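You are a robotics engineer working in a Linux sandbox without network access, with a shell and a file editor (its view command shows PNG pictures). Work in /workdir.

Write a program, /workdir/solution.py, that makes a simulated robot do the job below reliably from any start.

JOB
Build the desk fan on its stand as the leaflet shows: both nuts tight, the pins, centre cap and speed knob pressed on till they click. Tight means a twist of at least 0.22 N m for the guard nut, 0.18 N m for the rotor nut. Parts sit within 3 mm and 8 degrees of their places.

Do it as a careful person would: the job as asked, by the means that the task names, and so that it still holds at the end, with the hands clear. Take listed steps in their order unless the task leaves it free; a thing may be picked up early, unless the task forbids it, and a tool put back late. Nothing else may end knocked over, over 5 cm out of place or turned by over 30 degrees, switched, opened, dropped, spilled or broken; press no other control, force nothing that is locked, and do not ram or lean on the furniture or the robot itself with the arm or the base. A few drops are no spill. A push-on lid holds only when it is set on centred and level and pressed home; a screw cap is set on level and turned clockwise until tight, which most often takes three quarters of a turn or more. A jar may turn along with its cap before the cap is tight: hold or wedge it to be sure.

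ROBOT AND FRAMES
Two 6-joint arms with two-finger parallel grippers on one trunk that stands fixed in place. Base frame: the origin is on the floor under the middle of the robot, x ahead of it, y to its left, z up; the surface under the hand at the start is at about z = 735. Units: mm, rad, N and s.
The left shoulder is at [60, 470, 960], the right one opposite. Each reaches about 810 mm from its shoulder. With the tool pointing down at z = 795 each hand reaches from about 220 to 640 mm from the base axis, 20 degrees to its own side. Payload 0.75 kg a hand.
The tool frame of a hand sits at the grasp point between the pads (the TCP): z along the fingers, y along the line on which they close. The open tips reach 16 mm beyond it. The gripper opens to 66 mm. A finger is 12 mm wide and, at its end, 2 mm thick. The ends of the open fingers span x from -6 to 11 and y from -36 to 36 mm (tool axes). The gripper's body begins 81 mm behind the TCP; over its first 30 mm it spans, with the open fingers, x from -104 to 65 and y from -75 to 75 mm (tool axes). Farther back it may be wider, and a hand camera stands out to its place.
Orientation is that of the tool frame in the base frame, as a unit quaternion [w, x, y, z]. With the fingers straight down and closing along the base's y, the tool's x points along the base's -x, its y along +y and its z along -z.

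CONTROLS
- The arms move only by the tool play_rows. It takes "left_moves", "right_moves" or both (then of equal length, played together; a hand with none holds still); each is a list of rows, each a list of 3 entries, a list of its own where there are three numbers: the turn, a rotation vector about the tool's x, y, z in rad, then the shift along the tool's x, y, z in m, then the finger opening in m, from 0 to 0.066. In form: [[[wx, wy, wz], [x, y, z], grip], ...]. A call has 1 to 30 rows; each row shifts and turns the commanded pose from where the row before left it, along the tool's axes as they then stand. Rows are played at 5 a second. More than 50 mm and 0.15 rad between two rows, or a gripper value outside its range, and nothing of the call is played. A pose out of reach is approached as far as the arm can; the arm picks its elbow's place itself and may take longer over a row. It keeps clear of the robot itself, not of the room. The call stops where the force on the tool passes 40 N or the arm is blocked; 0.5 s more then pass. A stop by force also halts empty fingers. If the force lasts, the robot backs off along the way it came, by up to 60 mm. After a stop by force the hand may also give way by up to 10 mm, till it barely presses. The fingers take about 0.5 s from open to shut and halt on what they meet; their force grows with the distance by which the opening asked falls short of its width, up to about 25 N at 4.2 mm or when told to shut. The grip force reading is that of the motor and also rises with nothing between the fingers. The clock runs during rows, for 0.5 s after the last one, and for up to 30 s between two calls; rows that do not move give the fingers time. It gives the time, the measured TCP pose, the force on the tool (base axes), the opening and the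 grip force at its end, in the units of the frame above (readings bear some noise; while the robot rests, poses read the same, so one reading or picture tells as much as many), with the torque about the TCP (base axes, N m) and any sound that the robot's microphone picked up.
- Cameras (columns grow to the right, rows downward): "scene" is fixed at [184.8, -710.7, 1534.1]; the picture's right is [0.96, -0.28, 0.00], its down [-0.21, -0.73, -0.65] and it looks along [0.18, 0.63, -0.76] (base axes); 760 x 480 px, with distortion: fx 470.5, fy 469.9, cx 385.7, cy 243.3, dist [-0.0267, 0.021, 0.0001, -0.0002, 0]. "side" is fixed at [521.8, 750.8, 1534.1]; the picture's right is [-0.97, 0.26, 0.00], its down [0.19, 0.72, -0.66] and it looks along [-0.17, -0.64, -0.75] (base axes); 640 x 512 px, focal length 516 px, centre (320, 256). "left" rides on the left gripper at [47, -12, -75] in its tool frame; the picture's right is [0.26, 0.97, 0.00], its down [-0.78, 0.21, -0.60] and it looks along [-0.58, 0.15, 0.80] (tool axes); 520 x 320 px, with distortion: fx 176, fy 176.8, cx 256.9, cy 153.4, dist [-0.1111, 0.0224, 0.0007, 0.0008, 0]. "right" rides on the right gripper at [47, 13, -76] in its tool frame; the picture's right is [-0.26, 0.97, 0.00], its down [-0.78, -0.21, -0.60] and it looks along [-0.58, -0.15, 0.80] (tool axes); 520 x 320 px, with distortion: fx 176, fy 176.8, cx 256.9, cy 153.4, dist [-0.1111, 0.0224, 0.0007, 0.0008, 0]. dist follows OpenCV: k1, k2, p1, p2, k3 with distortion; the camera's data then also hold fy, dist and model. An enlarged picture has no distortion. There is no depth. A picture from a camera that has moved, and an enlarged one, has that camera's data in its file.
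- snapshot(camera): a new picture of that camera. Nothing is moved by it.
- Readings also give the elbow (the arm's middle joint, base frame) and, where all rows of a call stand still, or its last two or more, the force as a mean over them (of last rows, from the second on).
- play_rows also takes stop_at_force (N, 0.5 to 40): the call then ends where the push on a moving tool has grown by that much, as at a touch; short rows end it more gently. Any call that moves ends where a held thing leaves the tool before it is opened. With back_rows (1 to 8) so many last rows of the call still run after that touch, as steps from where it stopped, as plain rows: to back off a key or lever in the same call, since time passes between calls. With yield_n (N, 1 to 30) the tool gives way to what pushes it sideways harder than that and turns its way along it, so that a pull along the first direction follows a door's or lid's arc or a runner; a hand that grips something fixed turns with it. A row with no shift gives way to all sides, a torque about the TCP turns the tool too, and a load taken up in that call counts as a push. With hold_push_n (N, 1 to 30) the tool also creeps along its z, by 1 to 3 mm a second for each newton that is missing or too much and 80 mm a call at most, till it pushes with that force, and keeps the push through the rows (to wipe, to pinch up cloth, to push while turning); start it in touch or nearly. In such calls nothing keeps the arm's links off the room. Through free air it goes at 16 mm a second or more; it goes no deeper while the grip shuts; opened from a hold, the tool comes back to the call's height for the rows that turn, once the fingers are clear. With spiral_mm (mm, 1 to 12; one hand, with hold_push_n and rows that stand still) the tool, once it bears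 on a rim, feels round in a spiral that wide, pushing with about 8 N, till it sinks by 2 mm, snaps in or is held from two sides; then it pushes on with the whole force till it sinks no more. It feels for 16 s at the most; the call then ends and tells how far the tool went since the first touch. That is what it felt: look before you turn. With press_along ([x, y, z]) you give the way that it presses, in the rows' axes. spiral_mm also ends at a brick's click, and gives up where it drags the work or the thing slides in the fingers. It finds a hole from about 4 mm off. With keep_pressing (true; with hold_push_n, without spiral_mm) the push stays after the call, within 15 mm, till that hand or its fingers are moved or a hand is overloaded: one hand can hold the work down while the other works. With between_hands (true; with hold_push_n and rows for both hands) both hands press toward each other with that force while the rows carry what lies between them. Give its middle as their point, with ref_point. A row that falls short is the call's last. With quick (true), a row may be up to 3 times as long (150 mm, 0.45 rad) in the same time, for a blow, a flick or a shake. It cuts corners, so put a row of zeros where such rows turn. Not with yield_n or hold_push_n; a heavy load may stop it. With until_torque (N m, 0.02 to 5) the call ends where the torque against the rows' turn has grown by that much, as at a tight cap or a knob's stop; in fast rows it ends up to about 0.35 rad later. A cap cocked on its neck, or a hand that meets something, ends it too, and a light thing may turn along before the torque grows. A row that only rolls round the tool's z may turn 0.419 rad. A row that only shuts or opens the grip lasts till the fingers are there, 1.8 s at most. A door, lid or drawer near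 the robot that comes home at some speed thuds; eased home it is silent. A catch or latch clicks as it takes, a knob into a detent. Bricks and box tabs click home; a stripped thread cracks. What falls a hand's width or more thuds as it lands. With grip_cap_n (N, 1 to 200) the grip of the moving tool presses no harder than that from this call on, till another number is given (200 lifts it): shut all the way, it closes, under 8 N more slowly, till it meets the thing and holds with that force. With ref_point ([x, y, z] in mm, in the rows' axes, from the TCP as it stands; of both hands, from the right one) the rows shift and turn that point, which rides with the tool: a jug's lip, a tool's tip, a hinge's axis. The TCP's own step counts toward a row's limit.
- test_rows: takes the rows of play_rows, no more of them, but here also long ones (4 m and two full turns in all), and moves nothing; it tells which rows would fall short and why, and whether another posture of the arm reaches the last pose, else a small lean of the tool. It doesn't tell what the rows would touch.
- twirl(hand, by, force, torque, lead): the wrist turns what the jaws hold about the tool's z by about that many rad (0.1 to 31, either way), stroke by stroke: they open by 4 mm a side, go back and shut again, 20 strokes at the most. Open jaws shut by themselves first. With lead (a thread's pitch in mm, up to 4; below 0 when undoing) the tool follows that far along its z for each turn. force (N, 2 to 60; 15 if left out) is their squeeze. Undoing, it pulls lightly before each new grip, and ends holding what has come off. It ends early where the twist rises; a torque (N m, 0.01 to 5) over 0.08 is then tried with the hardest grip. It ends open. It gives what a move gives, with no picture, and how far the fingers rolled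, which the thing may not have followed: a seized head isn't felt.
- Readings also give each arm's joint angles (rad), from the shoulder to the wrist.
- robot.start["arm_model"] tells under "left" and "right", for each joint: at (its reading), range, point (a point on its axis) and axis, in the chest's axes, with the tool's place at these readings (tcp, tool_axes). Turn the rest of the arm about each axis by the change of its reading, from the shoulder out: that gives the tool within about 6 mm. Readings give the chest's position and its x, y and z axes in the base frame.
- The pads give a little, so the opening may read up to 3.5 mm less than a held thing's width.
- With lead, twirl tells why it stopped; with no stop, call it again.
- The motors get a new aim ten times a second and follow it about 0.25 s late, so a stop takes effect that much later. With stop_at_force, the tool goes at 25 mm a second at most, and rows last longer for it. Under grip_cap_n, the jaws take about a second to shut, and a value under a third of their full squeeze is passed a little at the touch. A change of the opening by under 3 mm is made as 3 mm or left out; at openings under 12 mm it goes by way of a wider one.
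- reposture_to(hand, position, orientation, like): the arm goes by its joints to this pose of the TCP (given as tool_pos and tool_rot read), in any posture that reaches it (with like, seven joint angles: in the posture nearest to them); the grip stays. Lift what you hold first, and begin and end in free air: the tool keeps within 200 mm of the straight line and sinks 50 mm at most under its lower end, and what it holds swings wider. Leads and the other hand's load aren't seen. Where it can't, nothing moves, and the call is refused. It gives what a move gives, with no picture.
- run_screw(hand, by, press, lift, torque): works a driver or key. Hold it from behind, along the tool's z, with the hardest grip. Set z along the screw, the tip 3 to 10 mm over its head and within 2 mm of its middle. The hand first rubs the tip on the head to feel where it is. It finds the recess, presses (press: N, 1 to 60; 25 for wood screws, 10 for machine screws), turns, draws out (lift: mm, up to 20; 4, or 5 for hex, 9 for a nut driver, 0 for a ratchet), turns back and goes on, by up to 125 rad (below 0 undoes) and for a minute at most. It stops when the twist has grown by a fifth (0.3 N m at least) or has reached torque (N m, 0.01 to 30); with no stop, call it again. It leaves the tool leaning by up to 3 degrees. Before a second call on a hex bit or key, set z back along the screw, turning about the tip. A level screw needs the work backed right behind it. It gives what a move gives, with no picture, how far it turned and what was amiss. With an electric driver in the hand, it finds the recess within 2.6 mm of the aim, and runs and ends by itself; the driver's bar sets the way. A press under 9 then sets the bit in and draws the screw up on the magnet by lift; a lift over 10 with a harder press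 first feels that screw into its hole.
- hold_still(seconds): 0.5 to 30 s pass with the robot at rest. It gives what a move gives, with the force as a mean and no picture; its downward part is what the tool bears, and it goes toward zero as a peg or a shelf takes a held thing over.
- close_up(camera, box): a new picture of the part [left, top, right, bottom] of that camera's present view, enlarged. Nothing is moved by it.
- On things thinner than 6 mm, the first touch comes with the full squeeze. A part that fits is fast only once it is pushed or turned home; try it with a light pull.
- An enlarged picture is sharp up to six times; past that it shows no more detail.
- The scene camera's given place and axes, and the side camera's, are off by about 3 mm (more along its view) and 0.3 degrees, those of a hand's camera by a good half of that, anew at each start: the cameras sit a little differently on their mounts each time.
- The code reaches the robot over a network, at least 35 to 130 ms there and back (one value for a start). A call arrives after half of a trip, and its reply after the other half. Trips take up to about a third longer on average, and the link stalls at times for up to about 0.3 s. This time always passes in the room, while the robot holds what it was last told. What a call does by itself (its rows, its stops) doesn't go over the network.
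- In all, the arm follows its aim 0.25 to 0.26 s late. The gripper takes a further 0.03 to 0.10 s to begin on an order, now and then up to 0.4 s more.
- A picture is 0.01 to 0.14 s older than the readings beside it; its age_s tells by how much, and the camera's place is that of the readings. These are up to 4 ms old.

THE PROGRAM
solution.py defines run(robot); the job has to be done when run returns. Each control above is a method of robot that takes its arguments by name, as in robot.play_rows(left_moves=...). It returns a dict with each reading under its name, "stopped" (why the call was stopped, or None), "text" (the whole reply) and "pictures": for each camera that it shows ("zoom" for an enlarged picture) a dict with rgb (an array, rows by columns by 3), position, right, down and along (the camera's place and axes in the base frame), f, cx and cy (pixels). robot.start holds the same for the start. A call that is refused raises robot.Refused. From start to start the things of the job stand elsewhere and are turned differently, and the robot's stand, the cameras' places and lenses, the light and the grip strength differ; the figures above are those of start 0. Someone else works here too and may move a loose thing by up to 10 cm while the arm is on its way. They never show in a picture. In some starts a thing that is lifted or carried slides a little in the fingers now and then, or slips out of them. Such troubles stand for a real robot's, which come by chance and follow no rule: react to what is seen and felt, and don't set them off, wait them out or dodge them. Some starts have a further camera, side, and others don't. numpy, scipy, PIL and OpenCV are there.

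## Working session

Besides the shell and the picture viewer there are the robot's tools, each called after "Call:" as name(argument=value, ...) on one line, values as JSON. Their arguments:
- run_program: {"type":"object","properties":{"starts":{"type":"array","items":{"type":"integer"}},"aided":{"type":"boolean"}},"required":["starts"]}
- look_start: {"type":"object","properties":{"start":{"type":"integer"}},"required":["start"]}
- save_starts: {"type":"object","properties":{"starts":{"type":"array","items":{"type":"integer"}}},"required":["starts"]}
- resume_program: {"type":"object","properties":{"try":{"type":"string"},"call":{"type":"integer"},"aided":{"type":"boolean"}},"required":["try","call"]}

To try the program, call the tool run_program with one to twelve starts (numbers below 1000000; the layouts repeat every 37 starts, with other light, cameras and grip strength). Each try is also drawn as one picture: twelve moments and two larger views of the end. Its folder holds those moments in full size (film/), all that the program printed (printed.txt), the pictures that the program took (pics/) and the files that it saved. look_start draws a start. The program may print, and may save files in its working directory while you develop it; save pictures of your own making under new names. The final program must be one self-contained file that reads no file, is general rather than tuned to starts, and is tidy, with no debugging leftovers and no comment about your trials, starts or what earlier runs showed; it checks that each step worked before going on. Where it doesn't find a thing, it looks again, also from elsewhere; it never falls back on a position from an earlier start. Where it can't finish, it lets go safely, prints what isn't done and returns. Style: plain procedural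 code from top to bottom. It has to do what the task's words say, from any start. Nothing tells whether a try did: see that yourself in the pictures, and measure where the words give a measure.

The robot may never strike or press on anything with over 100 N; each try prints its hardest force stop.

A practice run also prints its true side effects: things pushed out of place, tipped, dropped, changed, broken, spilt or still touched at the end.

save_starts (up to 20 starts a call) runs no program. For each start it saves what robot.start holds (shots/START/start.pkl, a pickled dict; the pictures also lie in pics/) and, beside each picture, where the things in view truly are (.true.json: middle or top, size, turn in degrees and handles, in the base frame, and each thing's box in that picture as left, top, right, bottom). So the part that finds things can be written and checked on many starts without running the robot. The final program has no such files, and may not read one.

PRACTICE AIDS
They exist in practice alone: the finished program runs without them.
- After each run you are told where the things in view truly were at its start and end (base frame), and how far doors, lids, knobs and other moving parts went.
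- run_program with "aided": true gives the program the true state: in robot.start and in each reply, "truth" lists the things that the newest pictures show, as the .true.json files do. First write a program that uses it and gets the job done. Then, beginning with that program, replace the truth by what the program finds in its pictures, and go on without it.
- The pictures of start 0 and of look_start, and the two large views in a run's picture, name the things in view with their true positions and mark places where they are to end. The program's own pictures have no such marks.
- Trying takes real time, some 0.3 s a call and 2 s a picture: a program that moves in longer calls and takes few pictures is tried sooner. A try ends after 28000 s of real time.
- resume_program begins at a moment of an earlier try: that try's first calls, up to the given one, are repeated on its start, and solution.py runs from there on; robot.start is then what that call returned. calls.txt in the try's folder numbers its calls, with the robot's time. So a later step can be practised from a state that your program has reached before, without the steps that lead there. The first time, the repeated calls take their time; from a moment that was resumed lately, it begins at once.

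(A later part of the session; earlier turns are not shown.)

```bash
cd /workdir; for s in 1 4 10 12 44 8; do echo "=== $s"; grep -E "DROP|FOUND|SEARCH|TURN|UPRIGHT|TROUBLE|FAILED" runs/046_start$s/log.txt | cut -c1-200 | head -60; done; cat dev/exp/e23.py
```

```text
=== 1
  67.2 c77 DROP blade 1 -70 [398.67 -32.88 829.74]
  76.8 c94 FOUND blade 1 [416.39 -95.42 739.32] [-0.11 -0.69  0.71]
  84.6 c96 SEARCH blade 1 right old m0.93 n176 best m0.93 n174 [-0.06 -1.31  1.19] lean 45
  84.6 c96 TURN blade 1 right [-0.11 -0.69  0.71] 43.99999999999968
 110.9 c112 SEARCH blade 1 right old m0.92 n157 best m0.92 n157 [-0.55 -1.    0.33] lean 0
 110.9 c112 UPRIGHT blade 1 [ 382.62 -110.96  735.  ] [-0.  0.  1.]
 145.2 c133 DROP knob -70 [424.37 485.   825.27]
 157.2 c150 FOUND knob [386.03 512.23 735.  ] [-0.  0.  1.]
 164.2 c152 SEARCH knob left old m0.30 n50 best m0.96 n48 [  5.39 -16.13  14.62] lean 90
 164.2 c152 TURN knob left [ 1.  0. -0.] 56.99999999999988
 185.2 c168 SEARCH knob left old m0.26 n50 best m0.99 n82 [ 1.27  0.36 15.54] lean 179
 185.2 c168 TURN knob left [ 0. -0. -1.] 66.99999999999991
 206.9 c184 SEARCH knob left old m0.27 n49 best m0.80 n49 [-1.04  3.59  1.27] lean 89
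 206.9 c184 TURN knob left [1. 0. 0.] 66.99999999999987
 235.3 c203 SEARCH knob left old m0.96 n50 best m0.96 n50 [0.72 0.69 0.78] lean 0
 235.3 c203 UPRIGHT knob [400.73 510.86 735.  ] [-0. -0.  1.]
 266.1 c224 DROP spacer -70 [424.51 309.58 826.27]
 276.2 c241 FOUND spacer [420.8  305.64 735.  ] [-0. -0.  1.]
 282.1 c243 SEARCH spacer left old m0.95 n93 best m0.95 n93 [ 0.8  -0.58  0.22] lean 0
 282.1 c243 UPRIGHT spacer [420.8  305.64 735.  ] [-0. -0.  1.]
 294.2 c253 SEARCH blade 2 left old m0.07 n228 best m0.42 n9 [74.91 -6.73  5.11] lean 44
 294.2 c253 FAILED d=way['hand'];take(name,way)
 330.0 c271 DROP rotor nut 85 [499.49 485.53 834.17]
 341.9 c288 FOUND rotor nut [632.23 346.05 735.  ] [-0. -0.  1.]
 350.3 c290 SEARCH rotor nut left old m0.29 n65 best m0.93 n66 [-0.27  2.31 -0.15] lean 0
 350.3 c290 UPRIGHT rotor nut [631.88 348.36 735.  ] [-0. -0.  1.]
 382.3 c310 DROP pin 1 -70 [ 724.55 -314.64  829.45]
 394.9 c327 FOUND pin 1 [ 748.92 -287.59  741.45] [ 1.  0. -0.]
 402.9 c329 SEARCH pin 1 right old m0.28 n56 best m0.83 n54 [3.79 2.2  0.46] lean 89
 402.9 c329 UPRIGHT pin 1 [ 753.52 -285.23  741.45] [1. 0. 0.]
=== 4
  71.4 c76 DROP blade 1 -70 [ 627.38 -372.9   834.58]
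  81.9 c93 FOUND blade 1 [ 666.52 -384.78  739.32] [-0.11 -0.69  0.71]
  91.9 c95 SEARCH blade 1 right old m0.39 n182 best m0.81 n182 [-1.69 -1.38 -1.97] lean 45
  91.9 c95 TROUBLE no way to take hold of the blade 1
 107.3 c131 FOUND blade 1 [ 665.91 -385.33  739.32] [-0.07 -0.71  0.7 ]
 107.3 c131 TROUBLE no way to take hold of the blade 1
 121.9 c154 FOUND blade 1 [ 666.02 -385.35  739.32] [-0.07 -0.71  0.7 ]
 121.9 c154 TROUBLE no way to take hold of the blade 1
 132.8 c177 FOUND blade 1 [ 666.07 -385.35  739.32] [-0.07 -0.71  0.7 ]
 132.8 c177 TROUBLE no way to take hold of the blade 1
 143.9 c200 FOUND blade 1 [ 666.08 -385.36  739.32] [-0.07 -0.71  0.7 ]
 143.9 c200 TROUBLE no way to take hold of the blade 1
 154.7 c223 FOUND blade 1 [ 666.09 -385.36  739.32] [-0.07 -0.71  0.7 ]
 154.7 c223 TROUBLE no way to take hold of the blade 1
 165.6 c246 FOUND blade 1 [ 666.1  -385.36  739.32] [-0.07 -0.71  0.7 ]
 165.6 c246 TROUBLE no way to take hold of the blade 1
 176.7 c269 FOUND blade 1 [ 666.1  -385.36  739.32] [-0.07 -0.71  0.7 ]
 176.7 c269 TROUBLE no way to take hold of the blade 1
 176.7 c269 FAILED Traceback (most recent call last):
    JOB.tried=[];attempt(recover,name);say('UPRIGHT',name,where(name)[:3,3],where(name)[2,:3]);free_hands()
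 210.9 c287 DROP knob -70 [374.17 434.96 829.15]
 224.8 c305 FOUND knob [393.03 513.62 735.  ] [-0. -0.  1.]
 231.8 c307 SEARCH knob left old m0.94 n51 best m0.97 n82 [ 0.4   0.59 15.01] lean 179
 231.8 c307 TURN knob left [ 0. -0. -1.] 66.99999999999999
 254.1 c322 SEARCH knob left old m0.98 n51 best m0.98 n51 [-0.61 -0.1  -0.97] lean 85
 254.1 c322 TURN knob left [-0.05 -1.    0.07] 66.9999999999999
 282.1 c340 SEARCH knob left old m0.98 n50 best m0.98 n50 [ 0.1  -0.2  -0.09] lean 0
 282.1 c340 UPRIGHT knob [376.82 463.65 735.  ] [ 0. -0.  1.]
 312.1 c358 DROP spacer 85 [ 549.45 -389.43  831.5 ]
 324.0 c375 FOUND spacer [ 528.04 -419.94  735.  ] [-0.  0.  1.]
 331.7 c377 SEARCH spacer right old m0.97 n94 best m0.98 n93 [ 0.84 -0.58 -2.46] lean 0
 331.7 c377 UPRIGHT spacer [ 528.04 -419.94  735.  ] [-0.  0.  1.]
 359.4 c395 DROP blade 2 85 [ 350.   -180.82  820.94]
 482.4 c516 TROUBLE not found
 715.3 c770 TROUBLE not found
 950.4 c1025 TROUBLE not found
1186.6 c1277 TROUBLE not found
1422.8 c1531 TROUBLE not found
1550.4 c1690 FOUND blade 2 [ 750.55 -380.06  735.  ] [ 0. -0.  1.]
1566.7 c1692 SEARCH blade 2 right old m0.22 n152 best m0.84 n179 [-85.52  -4.69   1.88] lean 44
1566.7 c1692 TROUBLE no way to take hold of the blade 2
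1582.4 c1717 FOUND blade 2 [ 665.03 -384.93  739.32] [-0.07 -0.71  0.7 ]
1582.4 c1717 TROUBLE no way to take hold of the blade 2
1593.5 c1741 FOUND blade 2 [ 665.02 -384.88  739.32] [-0.07 -0.71  0.7 ]
1593.5 c1741 TROUBLE no way to take hold of the blade 2
1593.5 c1741 FAILED Traceback (most recent call last):
    JOB.tried=[];attempt(recover,name);say('UPRIGHT',name,where(name)[:3,3],where(name)[2,:3]);free_hands()
1622.2 c1756 DROP rotor nut -70 [425.26 384.39 832.4 ]
1631.5 c1783 FOUND rotor nut [484.08 243.08 749.05] [1. 0. 0.]
1643.0 c1785 SEARCH rotor nut left old m0.66 n61 best m0.71 n95 [-15.7    3.3    1.38] lean 90
1643.0 c1785 TURN rotor nut left [ 1.  0. -0.] 56.99999999999981
1673.0 c1804 SEARCH rotor nut left old m0.37 n67 best m0.96 n105 [-0.12  0.77 20.74] lean 179
1673.0 c1804 TURN rotor nut left [ 0.  0. -1.] 75.99999999999997
1696.7 c1820 SEARCH rotor nut left old m0.34 n61 best m0.82 n64 [-1.78  4.29  1.46] lean 89
1696.7 c1820 TURN rotor nut left [1. 0. 0.] 75.99999999999997
1721.1 c1835 SEARCH rotor nut left old m0.96 n66 best m0.97 n66 [-0.05  0.13 -0.38] lean 0
1721.1 c1835 UPRIGHT rotor nut [450.21 260.32 735.  ] [0. 0. 1.]
1755.9 c1859 DROP pin 1 -70 [ 349.09 -114.59  829.47]
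1767.8 c1876 FOUND pin 1 [ 316.56 -105.48  741.45] [ 1.  0. -0.]
1774.1 c1878 SEARCH pin 1 right old m0.54 n57 best m0.88 n58 [-0.01  1.44 -0.44] lean 90
=== 10
  65.6 c77 DROP blade 1 85 [ 527.19 -246.76  826.47]
  77.3 c94 FOUND blade 1 [ 573.31 -249.56  739.32] [-0.11 -0.69  0.71]
  87.1 c96 SEARCH blade 1 right old m0.94 n226 best m0.94 n226 [ 0.21 -0.54  0.84] lean 45
  87.1 c96 TURN blade 1 right [-0.11 -0.69  0.71] 44.00000000000058
 114.8 c113 SEARCH blade 1 right old m0.96 n159 best m0.96 n159 [-0.68 -0.6   0.58] lean 0
 114.8 c113 UPRIGHT blade 1 [ 529.15 -258.34  735.  ] [0. 0. 1.]
 149.3 c134 DROP knob -70 [499.29 384.85 824.41]
 162.7 c152 FOUND knob [467.8  398.21 735.  ] [-0. -0.  1.]
 169.2 c154 SEARCH knob left old m0.98 n51 best m0.99 n83 [-0.5   1.44 13.53] lean 179
 169.2 c154 TURN knob left [ 0. -0. -1.] 75.99999999999991
 191.4 c170 SEARCH knob left old m0.96 n51 best m0.96 n51 [ 0.41 -0.33 -0.73] lean 85
 191.4 c170 TURN knob left [-0.13  0.99  0.07] 43.9999999999996
 208.3 c185 SEARCH knob left old m0.96 n50 best m0.96 n50 [ 0.95 -0.09 -0.83] lean 0
 208.3 c185 UPRIGHT knob [503.8  411.17 735.  ] [-0. -0.  1.]
 237.3 c205 DROP spacer -70 [350.1  284.52 819.87]
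 245.9 c222 FOUND spacer [322.92 257.6  735.  ] [-0. -0.  1.]
 251.0 c224 SEARCH spacer left old m0.33 n95 best m0.91 n95 [-0.23 -1.67 -0.24] lean 0
 251.0 c224 UPRIGHT spacer [322.58 256.   735.  ] [ 0. -0.  1.]
 278.2 c242 DROP blade 2 -70 [ 388.71 -316.3   817.26]
 287.0 c259 FOUND blade 2 [ 440.94 -391.74  761.14] [-0.26  0.34 -0.91]
 294.8 c261 SEARCH blade 2 right old m0.91 n189 best m0.93 n189 [-0.7   1.6   1.42] lean 154
 294.8 c261 TURN blade 2 right [-0.26  0.34 -0.91] 44.00000000000039
 320.9 c277 SEARCH blade 2 right old m0.15 n200 best m0.99 n223 [ -8.23  15.23 -13.14] lean 0
 320.9 c277 UPRIGHT blade 2 [ 375.21 -272.85  735.  ] [ 0. -0.  1.]
 354.0 c296 DROP rotor nut -70 [374.39 185.48 834.48]
 365.7 c313 FOUND rotor nut [347.03 -89.23 756.  ] [ 0.  0. -1.]
 371.9 c315 SEARCH rotor nut right old m0.14 n101 best m0.58 n84 [  7.22 -32.01  -6.61] lean 89
 371.9 c315 TROUBLE no way to take hold of the rotor nut
 381.2 c350 FOUND rotor nut [346.81 -88.9  756.  ] [ 0.  0. -1.]
 381.2 c350 TROUBLE no way to take hold of the rotor nut
 393.4 c372 FOUND rotor nut [346.79 -88.93 756.  ] [ 0.  0. -1.]
 393.4 c372 TROUBLE no way to take hold of the rotor nut
 402.9 c394 FOUND rotor nut [346.77 -88.96 756.  ] [ 0.  0. -1.]
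 402.9 c394 TROUBLE no way to take hold of the rotor nut
 412.4 c416 FOUND rotor nut [346.75 -88.98 756.  ] [ 0.  0. -1.]
 412.4 c416 TROUBLE no way to take hold of the rotor nut
 422.0 c438 FOUND rotor nut [346.73 -89.   756.  ] [ 0.  0. -1.]
 422.0 c438 TROUBLE no way to take hold of the rotor nut
 431.4 c460 FOUND rotor nut [346.72 -89.01 756.  ] [ 0.  0. -1.]
 431.4 c460 TROUBLE no way to take hold of the rotor nut
 440.9 c482 FOUND rotor nut [346.71 -89.02 756.  ] [ 0.  0. -1.]
 440.9 c482 TROUBLE no way to take hold of the rotor nut
 440.9 c482 FAILED Traceback (most recent call last):
    JOB.tried=[];attempt(recover,name);say('UPRIGHT',name,where(name)[:3,3],where(name)[2,:3]);free_hands()
 470.9 c497 DROP pin 1 85 [ 624.99 -164.51  826.89]
 483.1 c514 FOUND pin 1 [ 634.73 -180.04  741.45] [ 1. -0. -0.]
 490.0 c516 SEARCH pin 1 right old m0.49 n63 best m0.98 n63 [-1.72  4.36  4.56] lean 179
 490.0 c516 TURN pin 1 right [-0.  0. -1.] 76.0
 516.1 c532 SEARCH pin 1 right old m0.92 n64 best m0.95 n62 [ 0.88 -0.16 -1.07] lean 90
 516.1 c532 UPRIGHT pin 1 [ 624.24 -188.85  741.47] [ 0.12 -0.99 -0.  ]
=== 12
  69.0 c91 DROP blade 1 -70 [ 690.07 -339.71  828.04]
  81.4 c108 FOUND blade 1 [ 653.9  -311.26  739.32] [-0.11 -0.69  0.71]
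  89.7 c110 SEARCH blade 1 right old m0.94 n169 best m0.94 n169 [ 0.75  0.64 -1.4 ] lean 44
  89.7 c110 TURN blade 1 right [-0.11 -0.69  0.71] 44.57133496676329
 115.8 c125 SEARCH blade 1 right old m0.87 n180 best m0.93 n178 [ 0.24  0.1  -0.17] lean 0
 115.8 c125 UPRIGHT blade 1 [ 376.09 -230.93  735.  ] [0. 0. 1.]
 144.7 c143 DROP knob -70 [350.14 359.19 826.16]
 153.2 c160 FOUND knob [346.32 353.75 735.  ] [-0. -0.  1.]
 158.2 c162 SEARCH knob left old m0.92 n51 best m0.99 n83 [-0.84 -0.79 15.05] lean 179
 158.2 c162 TURN knob left [ 0. -0. -1.] 57.00000000000018
 179.3 c178 SEARCH knob left old m0.32 n50 best m0.98 n83 [-11.77   4.24   2.05] lean 179
 179.3 c178 TURN knob left [ 0.  0. -1.] 57.00000000000014
 198.3 c193 SEARCH knob left old m0.23 n49 best m0.99 n84 [-13.73   9.36   1.8 ] lean 179
 198.3 c193 TURN knob left [ 0. -0. -1.] 57.00000000000011
 218.5 c208 SEARCH knob left old m0.23 n49 best m1.00 n85 [-16.06  13.74   1.65] lean 179
 218.5 c208 TURN knob left [ 0. -0. -1.] 57.00000000000012
 236.3 c221 TROUBLE the knob does not come upright
 245.3 c258 FOUND knob [315.55 367.46 735.  ] [-0.  0.  1.]
 254.8 c260 SEARCH knob left old m0.96 n51 best m0.98 n83 [-1.23 -1.12 15.3 ] lean 179
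 254.8 c260 TURN knob left [ 0.  0. -1.] 57.0000000000002
 274.5 c275 SEARCH knob left old m0.25 n49 best m0.99 n83 [-13.12   6.82   1.91] lean 179
 274.5 c275 TURN knob left [ 0. -0. -1.] 57.0000000000002
 294.7 c290 SEARCH knob left old m0.16 n49 best m0.99 n84 [-13.86   6.36   1.98] lean 179
 294.7 c290 TURN knob left [ 0. -0. -1.] 57.00000000000014
 315.0 c305 SEARCH knob left old m0.18 n49 best m1.00 n87 [-21.3    7.     1.57] lean 179
 315.0 c305 TURN knob left [-0. -0. -1.] 57.00000000000011
 332.9 c318 TROUBLE the knob does not come upright
 342.3 c355 FOUND knob [307.38 367.43 735.  ] [-0. -0.  1.]
 352.0 c357 SEARCH knob left old m0.96 n51 best m1.00 n83 [-0.88 -1.2  14.99] lean 179
 352.0 c357 TURN knob left [ 0. -0. -1.] 57.00000000000012
 372.7 c373 SEARCH knob left old m0.17 n49 best m0.99 n87 [-19.15  12.84   1.75] lean 179
 372.7 c373 TURN knob left [ 0. -0. -1.] 57.00000000000006
 396.2 c393 SEARCH knob left old m0.15 n49 best m0.98 n89 [-24.34   9.91   1.59] lean 179
 396.2 c393 TURN knob left [-0.  0. -1.] 57.00000000000012
 417.2 c409 SEARCH knob left old m0.20 n49 best m1.00 n89 [-23.21  10.49   1.78] lean 179
 417.2 c409 TURN knob left [-0.  0. -1.] 57.000000000000064
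 434.1 c422 TROUBLE the knob does not come upright
 442.6 c459 FOUND knob [313.57 369.52 735.  ] [-0.  0.  1.]
 452.4 c461 SEARCH knob left old m0.94 n50 best m1.00 n83 [-1.12 -0.95 14.7 ] lean 179
 452.4 c461 TURN knob left [ 0.  0. -1.] 57.0000000000002
 472.2 c476 SEARCH knob left old m0.20 n49 best m0.98 n87 [-22.5   14.13   1.79] lean 179
 472.2 c476 TURN knob left [-0.  0. -1.] 57.000000000000185
 492.2 c491 SEARCH knob left old m0.20 n49 best m0.98 n87 [-20.19   6.94   1.6 ] lean 179
 492.2 c491 TURN knob left [ 0. -0. -1.] 57.000000000000156
 512.1 c507 SEARCH knob left old m0.19 n49 best m0.99 n86 [-18.14   9.56   1.66] lean 179
 512.1 c507 TURN knob left [-0.  0. -1.] 57.00000000000021
 531.2 c521 TROUBLE the knob does not come upright
 539.8 c558 FOUND knob [314.61 368.78 735.  ] [-0.  0.  1.]
 548.9 c560 SEARCH knob left old m0.96 n50 best m0.99 n83 [-0.94 -0.96 14.92] lean 179
 548.9 c560 TURN knob left [ 0. -0. -1.] 57.000000000000284
 569.6 c576 SEARCH knob left old m0.14 n49 best m0.99 n87 [-20.12   7.91   1.78] lean 179
 569.6 c576 TURN knob left [-0. -0. -1.] 57.000000000000256
 588.9 c591 SEARCH knob left old m0.24 n49 best m1.00 n83 [-12.17   7.87   1.89] lean 179
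 588.9 c591 TURN knob left [ 0. -0. -1.] 57.00000000000027
 608.4 c606 SEARCH knob left old m0.24 n49 best m1.00 n83 [-13.54   9.4    1.86] lean 179
 608.4 c606 TURN knob left [ 0. -0. -1.] 57.000000000000306
 627.0 c620 TROUBLE the knob does not come upright
 635.5 c657 FOUND knob [310.9  368.54 735.  ] [-0.  0.  1.]
 644.9 c659 SEARCH knob left old m0.96 n50 best m0.99 n83 [-1.08 -0.92 14.87] lean 179
 644.9 c659 TURN knob left [ 0.  0. -1.] 57.0000000000003
=== 44
  75.7 c77 DROP blade 1 85 [ 469.48 -310.96  826.84]
  87.3 c94 FOUND blade 1 [ 500.99 -334.98  735.  ] [ 0. -0.  1.]
  95.8 c96 SEARCH blade 1 right old m0.98 n166 best m0.98 n166 [-0.3   0.25  0.16] lean 0
  95.8 c96 UPRIGHT blade 1 [ 500.99 -334.98  735.  ] [ 0. -0.  1.]
 127.4 c114 DROP knob 85 [399.25  10.32 826.09]
 138.5 c131 FOUND knob [353.02  65.69 748.1 ] [ 1. -0.  0.]
 147.1 c133 SEARCH knob left old m0.35 n47 best m0.57 n45 [27.08  7.76 -0.18] lean 89
 147.1 c133 TROUBLE no way to take hold of the knob
 158.4 c169 FOUND knob [685.21 443.98 748.1 ] [ 1. -0. -0.]
 171.5 c171 SEARCH knob left old m0.17 n47 best m0.55 n33 [68.67 49.62  1.28] lean 90
 171.5 c171 TURN knob left [ 1. -0. -0.] 67.00000000000014
 174.8 c174 SEARCH knob left old m0.05 n65 best m0.15 n64 [ 7.7  -6.86 -0.16] lean 90
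 174.8 c174 TROUBLE the knob is not where it was
 186.8 c218 FOUND knob [373.87  73.41 748.1 ] [1. 0. 0.]
 204.0 c220 SEARCH knob left old m0.26 n46 best m0.55 n51 [ -0.13 -10.84   1.25] lean 89
 204.0 c220 TROUBLE no way to take hold of the knob
 215.2 c245 FOUND knob [374.39  79.02 748.04] [ 1.   -0.   -0.07]
 215.2 c245 TROUBLE no way to take hold of the knob
 225.4 c268 FOUND knob [374.4   78.99 748.04] [ 1.    0.   -0.08]
 225.4 c268 TROUBLE no way to take hold of the knob
 235.7 c291 FOUND knob [374.4   79.   748.04] [ 1.    0.   -0.09]
 235.7 c291 TROUBLE no way to take hold of the knob
 246.4 c314 FOUND knob [374.38  78.99 748.04] [ 1.    0.   -0.09]
 246.4 c314 TROUBLE no way to take hold of the knob
 257.1 c337 FOUND knob [374.38  78.99 748.04] [ 1.    0.   -0.09]
 257.1 c337 TROUBLE no way to take hold of the knob
 257.1 c337 FAILED Traceback (most recent call last):
    JOB.tried=[];attempt(recover,name);say('UPRIGHT',name,where(name)[:3,3],where(name)[2,:3]);free_hands()
 285.9 c352 DROP spacer -70 [399.79 -15.63 829.01]
 296.6 c369 FOUND spacer [387.52 -26.45 735.  ] [-0. -0.  1.]
 302.9 c371 SEARCH spacer right old m0.93 n93 best m0.93 n95 [ 0.07 -1.38 -0.54] lean 0
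 302.9 c371 UPRIGHT spacer [387.52 -26.45 735.  ] [-0. -0.  1.]
 331.4 c390 DROP blade 2 -70 [ 424.06 -369.57  821.86]
 340.6 c407 FOUND blade 2 [ 427.09 -462.02  761.14] [-0.26  0.34 -0.9 ]
 348.7 c409 SEARCH blade 2 right old m0.87 n170 best m0.88 n172 [-0.49  1.21  0.64] lean 154
 348.7 c409 TURN blade 2 right [-0.26  0.34 -0.9 ] 57.000000000000185
 374.1 c424 SEARCH blade 2 right old m0.14 n193 best m0.98 n247 [  4.47  -9.37 -13.08] lean 0
 374.1 c424 UPRIGHT blade 2 [ 439.29 -373.95  735.  ] [0. 0. 1.]
 410.8 c442 DROP rotor nut -70 [524.32  35.12 833.73]
 421.4 c459 FOUND rotor nut [565.59 -63.96 735.  ] [-0. -0.  1.]
 428.6 c461 SEARCH rotor nut right old m0.27 n65 best m0.90 n102 [-5.49  2.93 20.45] lean 179
 428.6 c461 TURN rotor nut right [ 0.  0. -1.] 67.00000000000003
 452.2 c478 SEARCH rotor nut right old m0.08 n81 best m0.88 n94 [ 24.17 -12.93   5.71] lean 179
 452.2 c478 TURN rotor nut right [ 0. -0. -1.] 75.99999999999996
 477.4 c494 SEARCH rotor nut right old m0.72 n80 best m0.78 n83 [-0.51 -0.65  0.33] lean 90
 477.4 c494 TURN rotor nut right [ 1. -0. -0.] 66.99999999999991
 500.6 c509 SEARCH rotor nut right old m0.98 n66 best m0.98 n66 [ 0.51 -0.15 -1.12] lean 0
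 500.6 c509 UPRIGHT rotor nut [448.77 -65.71 735.  ] [ 0. -0.  1.]
 532.6 c528 DROP pin 1 85 [ 350.8  -340.02  832.78]
 544.5 c545 FOUND pin 1 [ 379.82 -359.81  741.45] [ 1. -0. -0.]
 550.2 c547 SEARCH pin 1 right old m0.30 n58 best m0.94 n54 [-2.95  4.22  5.28] lean 179
 550.2 c547 TURN pin 1 right [-0.  0. -1.] 66.99999999999977
 571.2 c562 SEARCH pin 1 right old m0.96 n53 best m0.96 n53 [ 0.64 -0.22 -0.99] lean 91
 571.2 c562 UPRIGHT pin 1 [ 377.91 -336.04  741.47] [-0.09 -1.   -0.03]
=== 8
  70.8 c76 DROP blade 1 85 [ 390.39 -211.65  831.81]
  82.3 c93 FOUND blade 1 [ 446.23 -177.32  739.32] [-0.11 -0.69  0.71]
  90.4 c95 SEARCH blade 1 right old m0.97 n206 best m0.97 n206 [-0.5   0.48 -0.16] lean 46
  90.4 c95 TURN blade 1 right [-0.11 -0.69  0.71] 43.99999999999982
 111.5 c110 SEARCH blade 1 right old m0.86 n174 best m0.93 n171 [1.08 0.28 0.11] lean 0
 111.5 c110 UPRIGHT blade 1 [ 422.66 -228.65  735.  ] [ 0.   -0.01  1.  ]
 144.7 c128 DROP knob -70 [399.27  59.84 819.86]
 156.4 c145 FOUND knob [340.07  44.8  735.  ] [-0. -0.  1.]
 163.1 c147 SEARCH knob right old m1.00 n49 best m1.00 n49 [-0.16  0.66 -1.07] lean 0
 163.1 c147 UPRIGHT knob [340.07  44.8  735.  ] [-0. -0.  1.]
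 194.4 c167 DROP spacer -70 [449.38 435.6  820.01]
 206.1 c184 FOUND spacer [451.84 487.53 735.  ] [-0. -0.  1.]
 213.3 c186 SEARCH spacer left old m0.86 n95 best m0.87 n95 [ 0.07  0.53 -0.59] lean 0
 213.3 c186 UPRIGHT spacer [451.84 487.53 735.  ] [-0. -0.  1.]
 247.9 c209 DROP blade 2 -70 [516.49 -42.02 816.82]
 260.6 c226 FOUND blade 2 [ 530.82 -118.28  761.14] [-0.26  0.34 -0.9 ]
 268.8 c228 SEARCH blade 2 right old m0.87 n204 best m0.87 n203 [-0.62 -0.92  0.21] lean 154
 268.8 c228 TROUBLE no way to take hold of the blade 2
 283.2 c252 FOUND blade 2 [ 530.83 -118.15  761.14] [-0.26  0.34 -0.9 ]
 283.2 c252 TROUBLE no way to take hold of the blade 2
 293.6 c274 FOUND blade 2 [ 530.88 -118.15  761.14] [-0.26  0.34 -0.9 ]
 293.6 c274 TROUBLE no way to take hold of the blade 2
 303.9 c296 FOUND blade 2 [ 530.91 -118.15  761.14] [-0.26  0.34 -0.9 ]
 303.9 c296 TROUBLE no way to take hold of the blade 2
 314.1 c318 FOUND blade 2 [ 530.93 -118.15  761.14] [-0.26  0.34 -0.9 ]
 314.1 c318 TROUBLE no way to take hold of the blade 2
 324.2 c340 FOUND blade 2 [ 530.95 -118.15  761.14] [-0.26  0.34 -0.9 ]
 324.2 c340 TROUBLE no way to take hold of the blade 2
 334.2 c362 FOUND blade 2 [ 530.97 -118.16  761.14] [-0.26  0.34 -0.9 ]
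 334.2 c362 TROUBLE no way to take hold of the blade 2
 344.4 c384 FOUND blade 2 [ 530.98 -118.16  761.14] [-0.26  0.34 -0.9 ]
 344.4 c384 TROUBLE no way to take hold of the blade 2
 344.4 c384 FAILED Traceback (most recent call last):
    JOB.tried=[];attempt(recover,name);say('UPRIGHT',name,where(name)[:3,3],where(name)[2,:3]);free_hands()
 372.4 c399 DROP rotor nut -70 [424.46  10.6  830.91]
 384.4 c416 FOUND rotor nut [351.27 138.96 735.  ] [-0.  0.  1.]
 390.6 c418 SEARCH rotor nut left old m0.90 n67 best m0.90 n67 [-0.07 -0.3   0.51] lean 0
 390.6 c418 UPRIGHT rotor nut [351.27 138.96 735.  ] [-0.  0.  1.]
 404.2 c428 SEARCH pin 1 right old m0.81 n80 best m0.81 n80 [ 0.12  0.03 -0.95] lean 91
 420.6 c438 DROP pin 1 85 [450.12  10.78 832.71]
 431.2 c455 FOUND pin 1 [459.01 -30.7  741.45] [ 1.  0. -0.]
 438.2 c457 SEARCH pin 1 right old m0.72 n60 best m0.93 n59 [ 0.05  0.27 -0.79] lean 90
 438.2 c457 UPRIGHT pin 1 [458.7  -30.7  741.45] [ 1.  0. -0.]
# parts are made to fall over; then they are found and set upright
def recover(name):
    if name not in NODES and find([name]): raise Trouble('not found')
    say('FOUND',name,where(name)[:3,3],where(name)[2,:3])
    set_upright(name)
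def main(robot):
    begin(robot);survey();checkpoint('survey');plan_fan(where('stand'))
    rng=np.random.default_rng(int(abs(where('stand')[0,3])*100))
    for name in ['blade 1','knob','spacer','blade 2','rotor nut','pin 1']:
        try:
            say('=====',name)
            way=easiest_grip(name,lambda g:rng.uniform(0,1.2,len(g))+3*(abs(g[:,0,1])<0.5)*name.startswith('blade'));hand=way['hand'];take(name,way)
            spots,detour=free_spots(name,NODES[name]['rest']);grip=inv(NODES[name]['pose'])
            free=JOB.ground.copy()
            for shape,Y in standing(name): cv2.fillConvexPoly(free,footprint(shape,Y),0)
            D=cv2.distanceTransform(free,cv2.DIST_L2,3);uv=np.clip(np.int32(spots[:,:2,3]-CORNER),0,CELL*CELLS-1)
            things=obstacles(hand,standing(name));T=None
            for tilt in (rng.choice([-70,85]),-60,70):
                poses=np.array([pointing((*X[:2,3],JOB.table+rng.uniform(75,100)),yaw_of(X),tilt*DEG) for X in spots])
                c=0.3*arm_cost(hand,poses,20)-0.05*np.minimum(D[uv[:,0],uv[:,1]],80)+0.002*norm((poses-where(hand))[:,:2,3],axis=1)
                for k in np.argsort(c)[:60]:
                    if np.isfinite(c[k]) and crowding(hand,poses[k],40,things,20)<1: T=poses[k];break
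                if T is not None: break
            travel(hand,T);set_fingers(hand,min(ARMS[hand]['width']+16,66),3);robot.hold_still(seconds=1.5)
            say('DROP',name,tilt,T[:3,3]);del NODES[name];free_hands()
            photo('scene',np.r_[T[:2,3],JOB.table],80,name+' fallen')
            JOB.tried=[];attempt(recover,name);say('UPRIGHT',name,where(name)[:3,3],where(name)[2,:3]);free_hands()
            photo('scene',where(name)[:3,3],40,name+' after')
        except Exception as e:
            say('FAILED',traceback.format_exc()[-400:])
            try: free_hands()
            except Exception as e: say('TROUBLE2',e)
```

```bash
cd /workdir/dev/src; cat 00_head.py 10_geometry.py 20_shapes.py 25_parts.py
```

```text
"""Builds the desk fan as its leaflet shows."""
import itertools
from types import SimpleNamespace

import cv2
import numpy as np
from numpy.linalg import norm
from scipy.linalg import block_diag
from scipy.spatial import ConvexHull
from scipy.spatial.transform import Rotation

PI, DEG = np.pi, np.pi / 180
EDGE_NOISE = 1.0  # px
JOB = SimpleNamespace(robot=None, cov=np.zeros((0, 0)), table=735.0, edge=150.0, ground=None, walls=[], planned=[],
                      clicks=0, tried=[])
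ARMS = {}  # each hand's readings and what it was last told
CAMERAS = {}  # each camera's whole view
NODES = {}  # all that has a pose: the hands, the cameras and the parts


class Trouble(Exception):
    """A step did not go as planned."""


# ---------------------------------------------------------------- poses (4 x 4, mm)

def rot(vector):
    return cv2.Rodrigues(np.array(vector, float))[0]


def rotvec(R):
    return Rotation.from_matrix(R[:3, :3]).as_rotvec()


def frame(p=(0, 0, 0), R=np.eye(3)):
    T = np.zeros((*np.shape(p)[:-1], 4, 4))
    T[..., :3, :3], T[..., :3, 3], T[..., 3, 3] = R, p, 1
    return T


def about_z(a):
    c, s, o = np.cos(a), np.sin(a), np.zeros_like(a)
    return np.array([[c, s, o], [-s, c, o], [o, o, o + 1]]).T


def about_y(a):
    return np.array([[np.cos(a), 0, np.sin(a)], [0, 1, 0], [-np.sin(a), 0, np.cos(a)]])


def upright(x=0.0, y=0.0, z=0.0, yaw=0.0):
    return frame((x, y, z), about_z(yaw))


def inv(T):
    return frame(-T[:3, :3].T @ T[:3, 3], T[:3, :3].T)


def apply(T, points):
    return np.asarray(points, float) @ T[:3, :3].T + T[:3, 3]


def moved(T, shift):
    return frame(T[:3, 3] + shift, T[:3, :3])


def raised(T, mm):
    return frame((0, 0, mm)) @ T


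def nudged(T, step):
    """T shifted by step[:3] and turned about its own origin by step[3:], both in the outer axes."""
    return frame(T[:3, 3] + step[:3], rot(step[3:]) @ T[:3, :3])


def gap(A, B):
    """The step that nudges A to B."""
    return np.r_[B[:3, 3] - A[:3, 3], rotvec(B[:3, :3] @ A[:3, :3].T)]


def unit(v):
    return v / np.maximum(norm(v, axis=-1, keepdims=True), 1e-9)


def wrap(angle, period=2 * PI):
    return (angle + period / 2) % period - period / 2


def yaw_of(T):
    return np.arctan2(T[1, 0] - T[0, 1], T[0, 0] + T[1, 1])


def lean_of(T):
    return np.arccos(np.clip(T[2, 2], -1, 1))


def righting(v):
    """The rotation vector that makes the direction v point up."""
    return unit(np.cross(v, (0, 0, 1)) + (0, 1e-6, 0)) * np.arccos(np.clip(unit(v)[2], -1, 1))


def spread(mm, deg):
    """The covariance of a pose from its standard deviations along and about the outer axes."""
    return np.diag(np.r_[np.ones(3) * mm, np.ones(3) * deg * DEG] ** 2)


def lever(arm):
    """How a nudge of one pose nudges another that rides at the end of the vector arm."""
    A = np.eye(6)
    A[:3, 3:] = np.cross(np.eye(3), arm).T
    return A


def carried(cov, arm):
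    return lever(arm) @ cov @ lever(arm).T


def turned(cov, R):
    return block_diag(R, R) @ cov @ block_diag(R, R).T


# ---------------------------------------------------------------- shapes: edges to look for, solids that hide them

def new_shape():
    return {"edges": np.zeros((0, 7)), "tubes": np.zeros((0, 10)), "blocks": []}


def circle(r, z, n=48, x=0.0, y=0.0):
    a = np.arange(n) * 2 * PI / n
    return np.c_[x + r * np.cos(a), y + r * np.sin(a), np.full(n, float(z))]


def rectangle(x0, x1, y0, y1, z):
    return np.array([[x0, y0, z], [x1, y0, z], [x1, y1, z], [x0, y1, z]], float)


def add_edges(shape, a, b, weight=1.0):
    a, b = np.atleast_2d(a), np.atleast_2d(b)
    shape["edges"] = np.r_[shape["edges"], np.c_[a, b, np.full(len(a), weight)]]


def add_loop(shape, points, weight=1.0):
    add_edges(shape, points, np.roll(points, -1, 0), weight)


def add_tube(shape, a, b, r, r_end=None, bore=0.0, weight=1.0):
    """A round solid from a to b; its outline is found anew for each viewpoint."""
    shape["tubes"] = np.r_[shape["tubes"], [[*a, *b, r, r if r_end is None else r_end, bore, weight]]]


def add_disc(shape, z0, z1, r, bore=0.0, x=0.0, y=0.0, weight=1.0, rims=(1.0, 1.0)):
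    add_tube(shape, (x, y, z0), (x, y, z1), r, bore=bore, weight=weight)
    for z, w in zip((z0, z1), rims):
        for radius in (r, bore):
            if w * radius > 0:
                add_loop(shape, circle(radius, z, 96 if r > 40 else 40, x, y), w * weight)


def add_block(shape, outline, rise, weights=(1.0, 1.0, 1.0)):
    """A convex prism; the weights are those of its foot, side and top edges."""
    top = outline + rise
    for w, a, b in zip(weights, (outline, outline, top), (np.roll(outline, -1, 0), top, np.roll(top, -1, 0))):
        if w > 0:
            add_edges(shape, a, b, w)
    up = unit(np.cross(outline - outline.mean(0), np.roll(outline, -1, 0) - outline).sum(0))
    normals = np.r_[unit(np.cross(np.roll(outline, -1, 0) - outline, rise)), [up, up]]
    on_face = np.r_[outline, [outline[0], top[0]]]
    normals *= np.sign(((on_face - (outline + top).mean(0) / 2) * normals).sum(1))[:, None]
    shape["blocks"].append(np.c_[normals, (normals * on_face).sum(1)])


def joined(*placed):
    """One shape from pairs of a shape and its pose."""
    whole = new_shape()
    for shape, T in placed:
        for key in ("edges", "tubes"):
            rows = shape[key]
            whole[key] = np.r_[whole[key], np.c_[apply(T, rows[:, :3]), apply(T, rows[:, 3:6]), rows[:, 6:]]]
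        for planes in shape["blocks"]:
            normals = planes[:, :3] @ T[:3, :3].T
            whole["blocks"].append(np.c_[normals, planes[:, 3] + normals @ T[:3, 3]])
    return whole


def repeated(shape, n, first=0.0):
    return joined(*[(shape, upright(yaw=first + k * 2 * PI / n)) for k in range(n)])


def outline_from(shape, eye):
    """The shape's edges together with the outlines of its tubes and of its rounded body as seen from eye."""
    t = shape["tubes"]
    axis = unit(t[:, 3:6] - t[:, :3])
    out = eye - t[:, :3]
    ahead = (out * axis).sum(1, keepdims=True)
    out = out - ahead * axis
    r_at_eye = t[:, 6:7] + (t[:, 7:8] - t[:, 6:7]) * ahead / norm(t[:, 3:6] - t[:, :3], axis=1, keepdims=True)
    cos = r_at_eye / np.maximum(norm(out, axis=1, keepdims=True), 1e-6)
    weight = t[:, 9:10] * (abs(cos) < 1)
    sides = []
    for sign in (-1, 1):
        n = cos * unit(out) + sign * np.sqrt(np.maximum(1 - cos ** 2, 0)) * np.cross(axis, unit(out))
        sides.append(np.c_[t[:, :3] + n * t[:, 6:7], t[:, 3:6] + n * t[:, 7:8], weight])
    if "body" in shape:
        sight = shape["body"] - eye
        flat = sight @ np.linalg.svd(sight, full_matrices=False)[2].T
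        rim = shape["body"][ConvexHull(flat[:, 1:] / flat[:, :1]).vertices]
        sides.append(np.c_[rim, np.roll(rim, -1, 0), np.ones(len(rim))])
    return np.concatenate([shape["edges"]] + sides)


def hidden(shape, points, eye, grow=-0.2):
    """Which points the shape's solids, grown by so many mm, hide from eye."""
    ray = eye - points
    out = np.zeros(len(points), bool)
    with np.errstate(all="ignore"):
        for planes in shape["blocks"]:
            rate = ray @ planes[:, :3].T
            t = (planes[:, 3] + grow - points @ planes[:, :3].T) / rate
            out |= np.where(rate < 0, t, 0).max(1, initial=0) < np.where(rate >= 0, t, 1).min(1, initial=1)
        t = shape["tubes"]
        axis, length = unit(t[:, 3:6] - t[:, :3]), norm(t[:, 3:6] - t[:, :3], axis=1)
        along, rate = points @ axis.T - (t[:, :3] * axis).sum(1), ray @ axis.T
        ends = (-grow - along) / rate, (length + grow - along) / rate
        a = (ray ** 2).sum(1)[:, None] - rate ** 2
        b = ((points * ray).sum(1)[:, None] - ray @ t[:, :3].T - along * rate) / a
        c = (points ** 2).sum(1)[:, None] - 2 * points @ t[:, :3].T + (t[:, :3] ** 2).sum(1) - along ** 2
        half = np.sqrt(b ** 2 - (c - (t[:, 6:8].min(1) + grow) ** 2) / a)
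        enter = np.maximum(np.maximum(np.minimum(*ends), -b - half), 0)
        leave = np.minimum(np.minimum(np.maximum(*ends), -b + half), 1)
        half = np.sqrt(b ** 2 - (c - (t[:, 8] - grow) ** 2) / a)
        through = (t[:, 8] > 0) & (enter > -b - half) & (leave < -b + half)
    return out | ((enter < leave) & ~through).any(1)


# ---------------------------------------------------------------- the parts (mm; z is the fan's axis, 0 at the foot)

def stand_shape():
    stand, vent, post = new_shape(), new_shape(), new_shape()
    arc = circle(34.1, 0, 16)
    corners = ((33.6, 30.6), (-33.6, 30.6), (-33.6, -100.6), (33.6, -100.6))
    foot = np.array([arc[(4 * k + i) % 16] + (x, y, 0) for k, (x, y) in enumerate(corners) for i in range(5)])
    add_block(stand, foot, (0, 0, 17.2), (0.5, 0, 1))
    add_disc(stand, 60, 93.7, 37.85, rims=(0, 1))
    add_block(stand, rectangle(-17.7, 17.7, -17.7, 17.7, 94.4), (0, 0, 3.3), (2, 2, 2))
    add_disc(stand, 97.7, 109.5, 16, rims=(0, 1), weight=2)
    add_disc(stand, 109.5, 118.7, 5.95, rims=(0, 0), weight=2)
    add_block(stand, rectangle(-4.2, 4.2, -4.2, 4.2, 118.7), (0, 0, 17.7), (1, 2, 1))
    add_disc(stand, 136.4, 166, 3.95, rims=(0, 0), weight=2)
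    add_loop(stand, circle(3, 167, 24), 2)
    add_disc(stand, 19.2, 28.2, 2.95, y=-112.1, weight=3)
    add_loop(vent, rectangle(-1.55, 1.55, 71.5, 84.5, 38.2)[:, [2, 0, 1]])
    add_block(post, rectangle(40.7, 50.8, -13, 13, 19.2), (0, 0, 49.6), (0, 0.4, 0.4))
    add_loop(post, circle(9.3, 51.6, 24)[:, [2, 0, 1]] + (0, 0, 54.5))
    return joined((stand, np.eye(4)), (repeated(vent, 18, 10 * DEG), np.eye(4)), (repeated(post, 2), np.eye(4)))


def guard_shape(centre, wire, lug_foot, lug_top):
    """The centre piece with 24 wires, each bent once, and four lugs."""
    spoke, lug = new_shape(), new_shape()
    for a, b in zip(wire, wire[1:]):
        add_tube(spoke, (a[0], 0, a[1]), (b[0], 0, b[1]), 1.06, weight=0.3)
    add_block(lug, rectangle(91, 109.55, -8.1, 8.1, lug_foot), (0, 0, lug_top - lug_foot - 1), (0, 0, 0))
    foot, top = (rectangle(91, 109.55, -8.1, 8.1, z) for z in (lug_foot, lug_top))
    add_edges(lug, np.r_[foot[:3], top[:3], foot[1:3]], np.r_[foot[1:], top[1:], top[1:3]], 3)
    for half, z in ((3.8, lug_top), (2.82, lug_top - 1)):
        add_loop(lug, rectangle(100 - half, 100 + half, -half, half, z), 2)
    return joined((centre, np.eye(4)), (repeated(spoke, 24, 7.5 * DEG), np.eye(4)),
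                  (repeated(lug, 4, PI / 4), np.eye(4)))


def rear_guard_shape():
    shape = new_shape()
    add_disc(shape, 30.5, 44.5, 91.05, 86.9)
    add_tube(shape, (0, 0, 0), (0, 0, 3.5), 36.05, bore=23)
    add_loop(shape, circle(36.05, 3.5))
    add_loop(shape, rectangle(-18.5, 18.5, -18.5, 18.5, 3.5), 3)
    return guard_shape(shape, ((36, 2.55), (77.8, 9.55), (88.4, 30.5)), 36.5, 44.5)


def front_guard_shape():
    shape = new_shape()
    add_disc(shape, 5, 17, 91.05, 86.9)
    add_disc(shape, 0.2, 5, 86, 83.4, rims=(0.5, 0), weight=0.5)
    add_loop(shape, circle(83.4, 5, 96), 0.5)
    add_disc(shape, 44.7, 60.5, 21.9, rims=(0.5, 1), weight=2)
    add_disc(shape, 60.5, 66.7, 4.85, weight=2)
    return guard_shape(shape, ((21.9, 47.9), (75.6, 38.2), (88.4, 17)), 5, 11)


def round_shape(r, height, bore=0.0, shoulder=1.0):
    shape = new_shape()
    add_disc(shape, 0, height, r, bore, rims=(1, shoulder))
    return shape


def turned_shape(hole, *profile):
    """A convex body of revolution with a hole in its foot, from rings (radius, height, weight). A ring of weight 0
    shows only in the outline."""
    shape = new_shape()
    add_loop(shape, circle(hole, 0, 24), 3)
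    shape["body"] = np.concatenate([circle(r, z) for r, z, _ in profile])
    for r, z, weight in profile:
        add_loop(shape, circle(r, z), weight)
    for (r0, z0, _), (r1, z1, _) in zip(profile, profile[1:]):
        add_tube(shape, (0, 0, z0), (0, 0, z1), r0, r1, weight=0)
    return shape


def cover_shape():
    shape = round_shape(26.05, 15)
    add_loop(shape, circle(4.4, 15, 24), 2)
    return shape


def hub_shape():
    shape, slot = round_shape(26.05, 18, shoulder=0), new_shape()
    add_loop(shape, rectangle(-4.35, 4.35, -4.35, 4.35, 18), 2)
    half = np.array([[13.5, 6, 18], [20.5, 6, 18], [20.5, 2.4, 18], [25.95, 2.4, 18], [25.95, 2.4, 3.9]])
    line = np.r_[half[::-1] * (1, -1, 1), half]
    add_loop(slot, line, 1.5)
    rim = circle(26.05, 18, 68)[1:17]
    add_edges(slot, rim[:-1], rim[1:], 1.5)
    return joined((shape, np.eye(4)), (repeated(slot, 4), np.eye(4)))


def blade_shape():
    """The root stands at the origin and the paddle points along x."""
    shape, paddle = new_shape(), new_shape()
    add_block(shape, rectangle(-3.2, 3.2, -5.55, 5.55, 0), (0, 0, 25.9), (2, 2, 2))
    add_block(shape, rectangle(3.2, 27.7, -1.77, 1.77, 0), (0, 0, 12.8), (0.5, 0.5, 1))
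    outline = [(19.1, -17.5), (20.9, -19.9), (43.6, -27.4), (50.8, -25.8), (56.5, -19.7), (60.9, -12.4), (59.6, 6.8),
               (57.2, 11.9), (52.1, 15.5), (39.1, 17.4), (20.5, 7.3), (19.1, 5.2)]
    add_block(paddle, np.c_[outline, np.full(12, -0.56)], (0, 0, 1.12), (1, 0, 1))
    return joined((shape, np.eye(4)), (paddle, frame((0, 0, 11.1), rot((21.4 * DEG, 0, 0)))))


def pin_shape():
    """The origin is under the head and the shank points down."""
    shape = round_shape(6.45, 11.6)
    add_disc(shape, -11, 0, 2.15, rims=(0, 0))
    add_tube(shape, (0, 0, -13.5), (0, 0, -11), 0.95, 2.15)
    add_loop(shape, circle(0.95, -13.5, 12))
    return shape


def rack_shape():
    shape = new_shape()
    add_block(shape, rectangle(-68, 68, -17.9, 17.9, 0), (0, 0, 18.5), (1e-3, 0, 0.5))
    shape["body"] = shape["edges"][:, :3]
    for x in (-51, -17, 17, 51):
        add_loop(shape, circle(2.8, 18.5, 16, x), 3)
    return shape


SHAPES = {
    "stand": stand_shape(), "knob": turned_shape(3.2, (13.1, 0, 0), (13.1, 13, 0), (12.6, 14.4, 0), (11.2, 15, 0)),
    "rear guard": rear_guard_shape(), "guard nut": round_shape(25.05, 12, 16.45), "spacer": round_shape(10, 10, 6.45),
    "hub": hub_shape(), "blade": blade_shape(), "cover": cover_shape(),
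    "rotor nut": turned_shape(4.3, (14.05, 0, 0), (14.05, 15.5, 0.3), (8, 19.7, 0), (2, 21, 0)),
    "front guard": front_guard_shape(), "pin": pin_shape(), "rack": rack_shape(),
    "cap": turned_shape(5.1, (19, 0, 0), (19, 7.5, 0), (17.5, 10.3, 0.5))}
ROUND = ("knob", "guard nut", "spacer", "cover", "rotor nut", "pin", "cap")
CLICKING = ("knob", "pin", "cap")
# kind: the other ways in which it may rest after a fall, each as the direction in it that then points up
FALLEN = {"knob": ((1, 0, 0), (0, 0, -1)), "spacer": ((1, 0, 0),), "rotor nut": ((1, 0, 0), (0, 0, -1)),
          "pin": ((0, 0, -1),),
          "blade": ((-0.11, -0.69, 0.71), (0.25, -0.97, 0), (0.48, 0.88, 0), (0.25, 0.92, -0.29), (-0.26, 0.34, -0.91))}
TIGHT = {"guard nut": 0.22, "rotor nut": 0.18}  # N m
```

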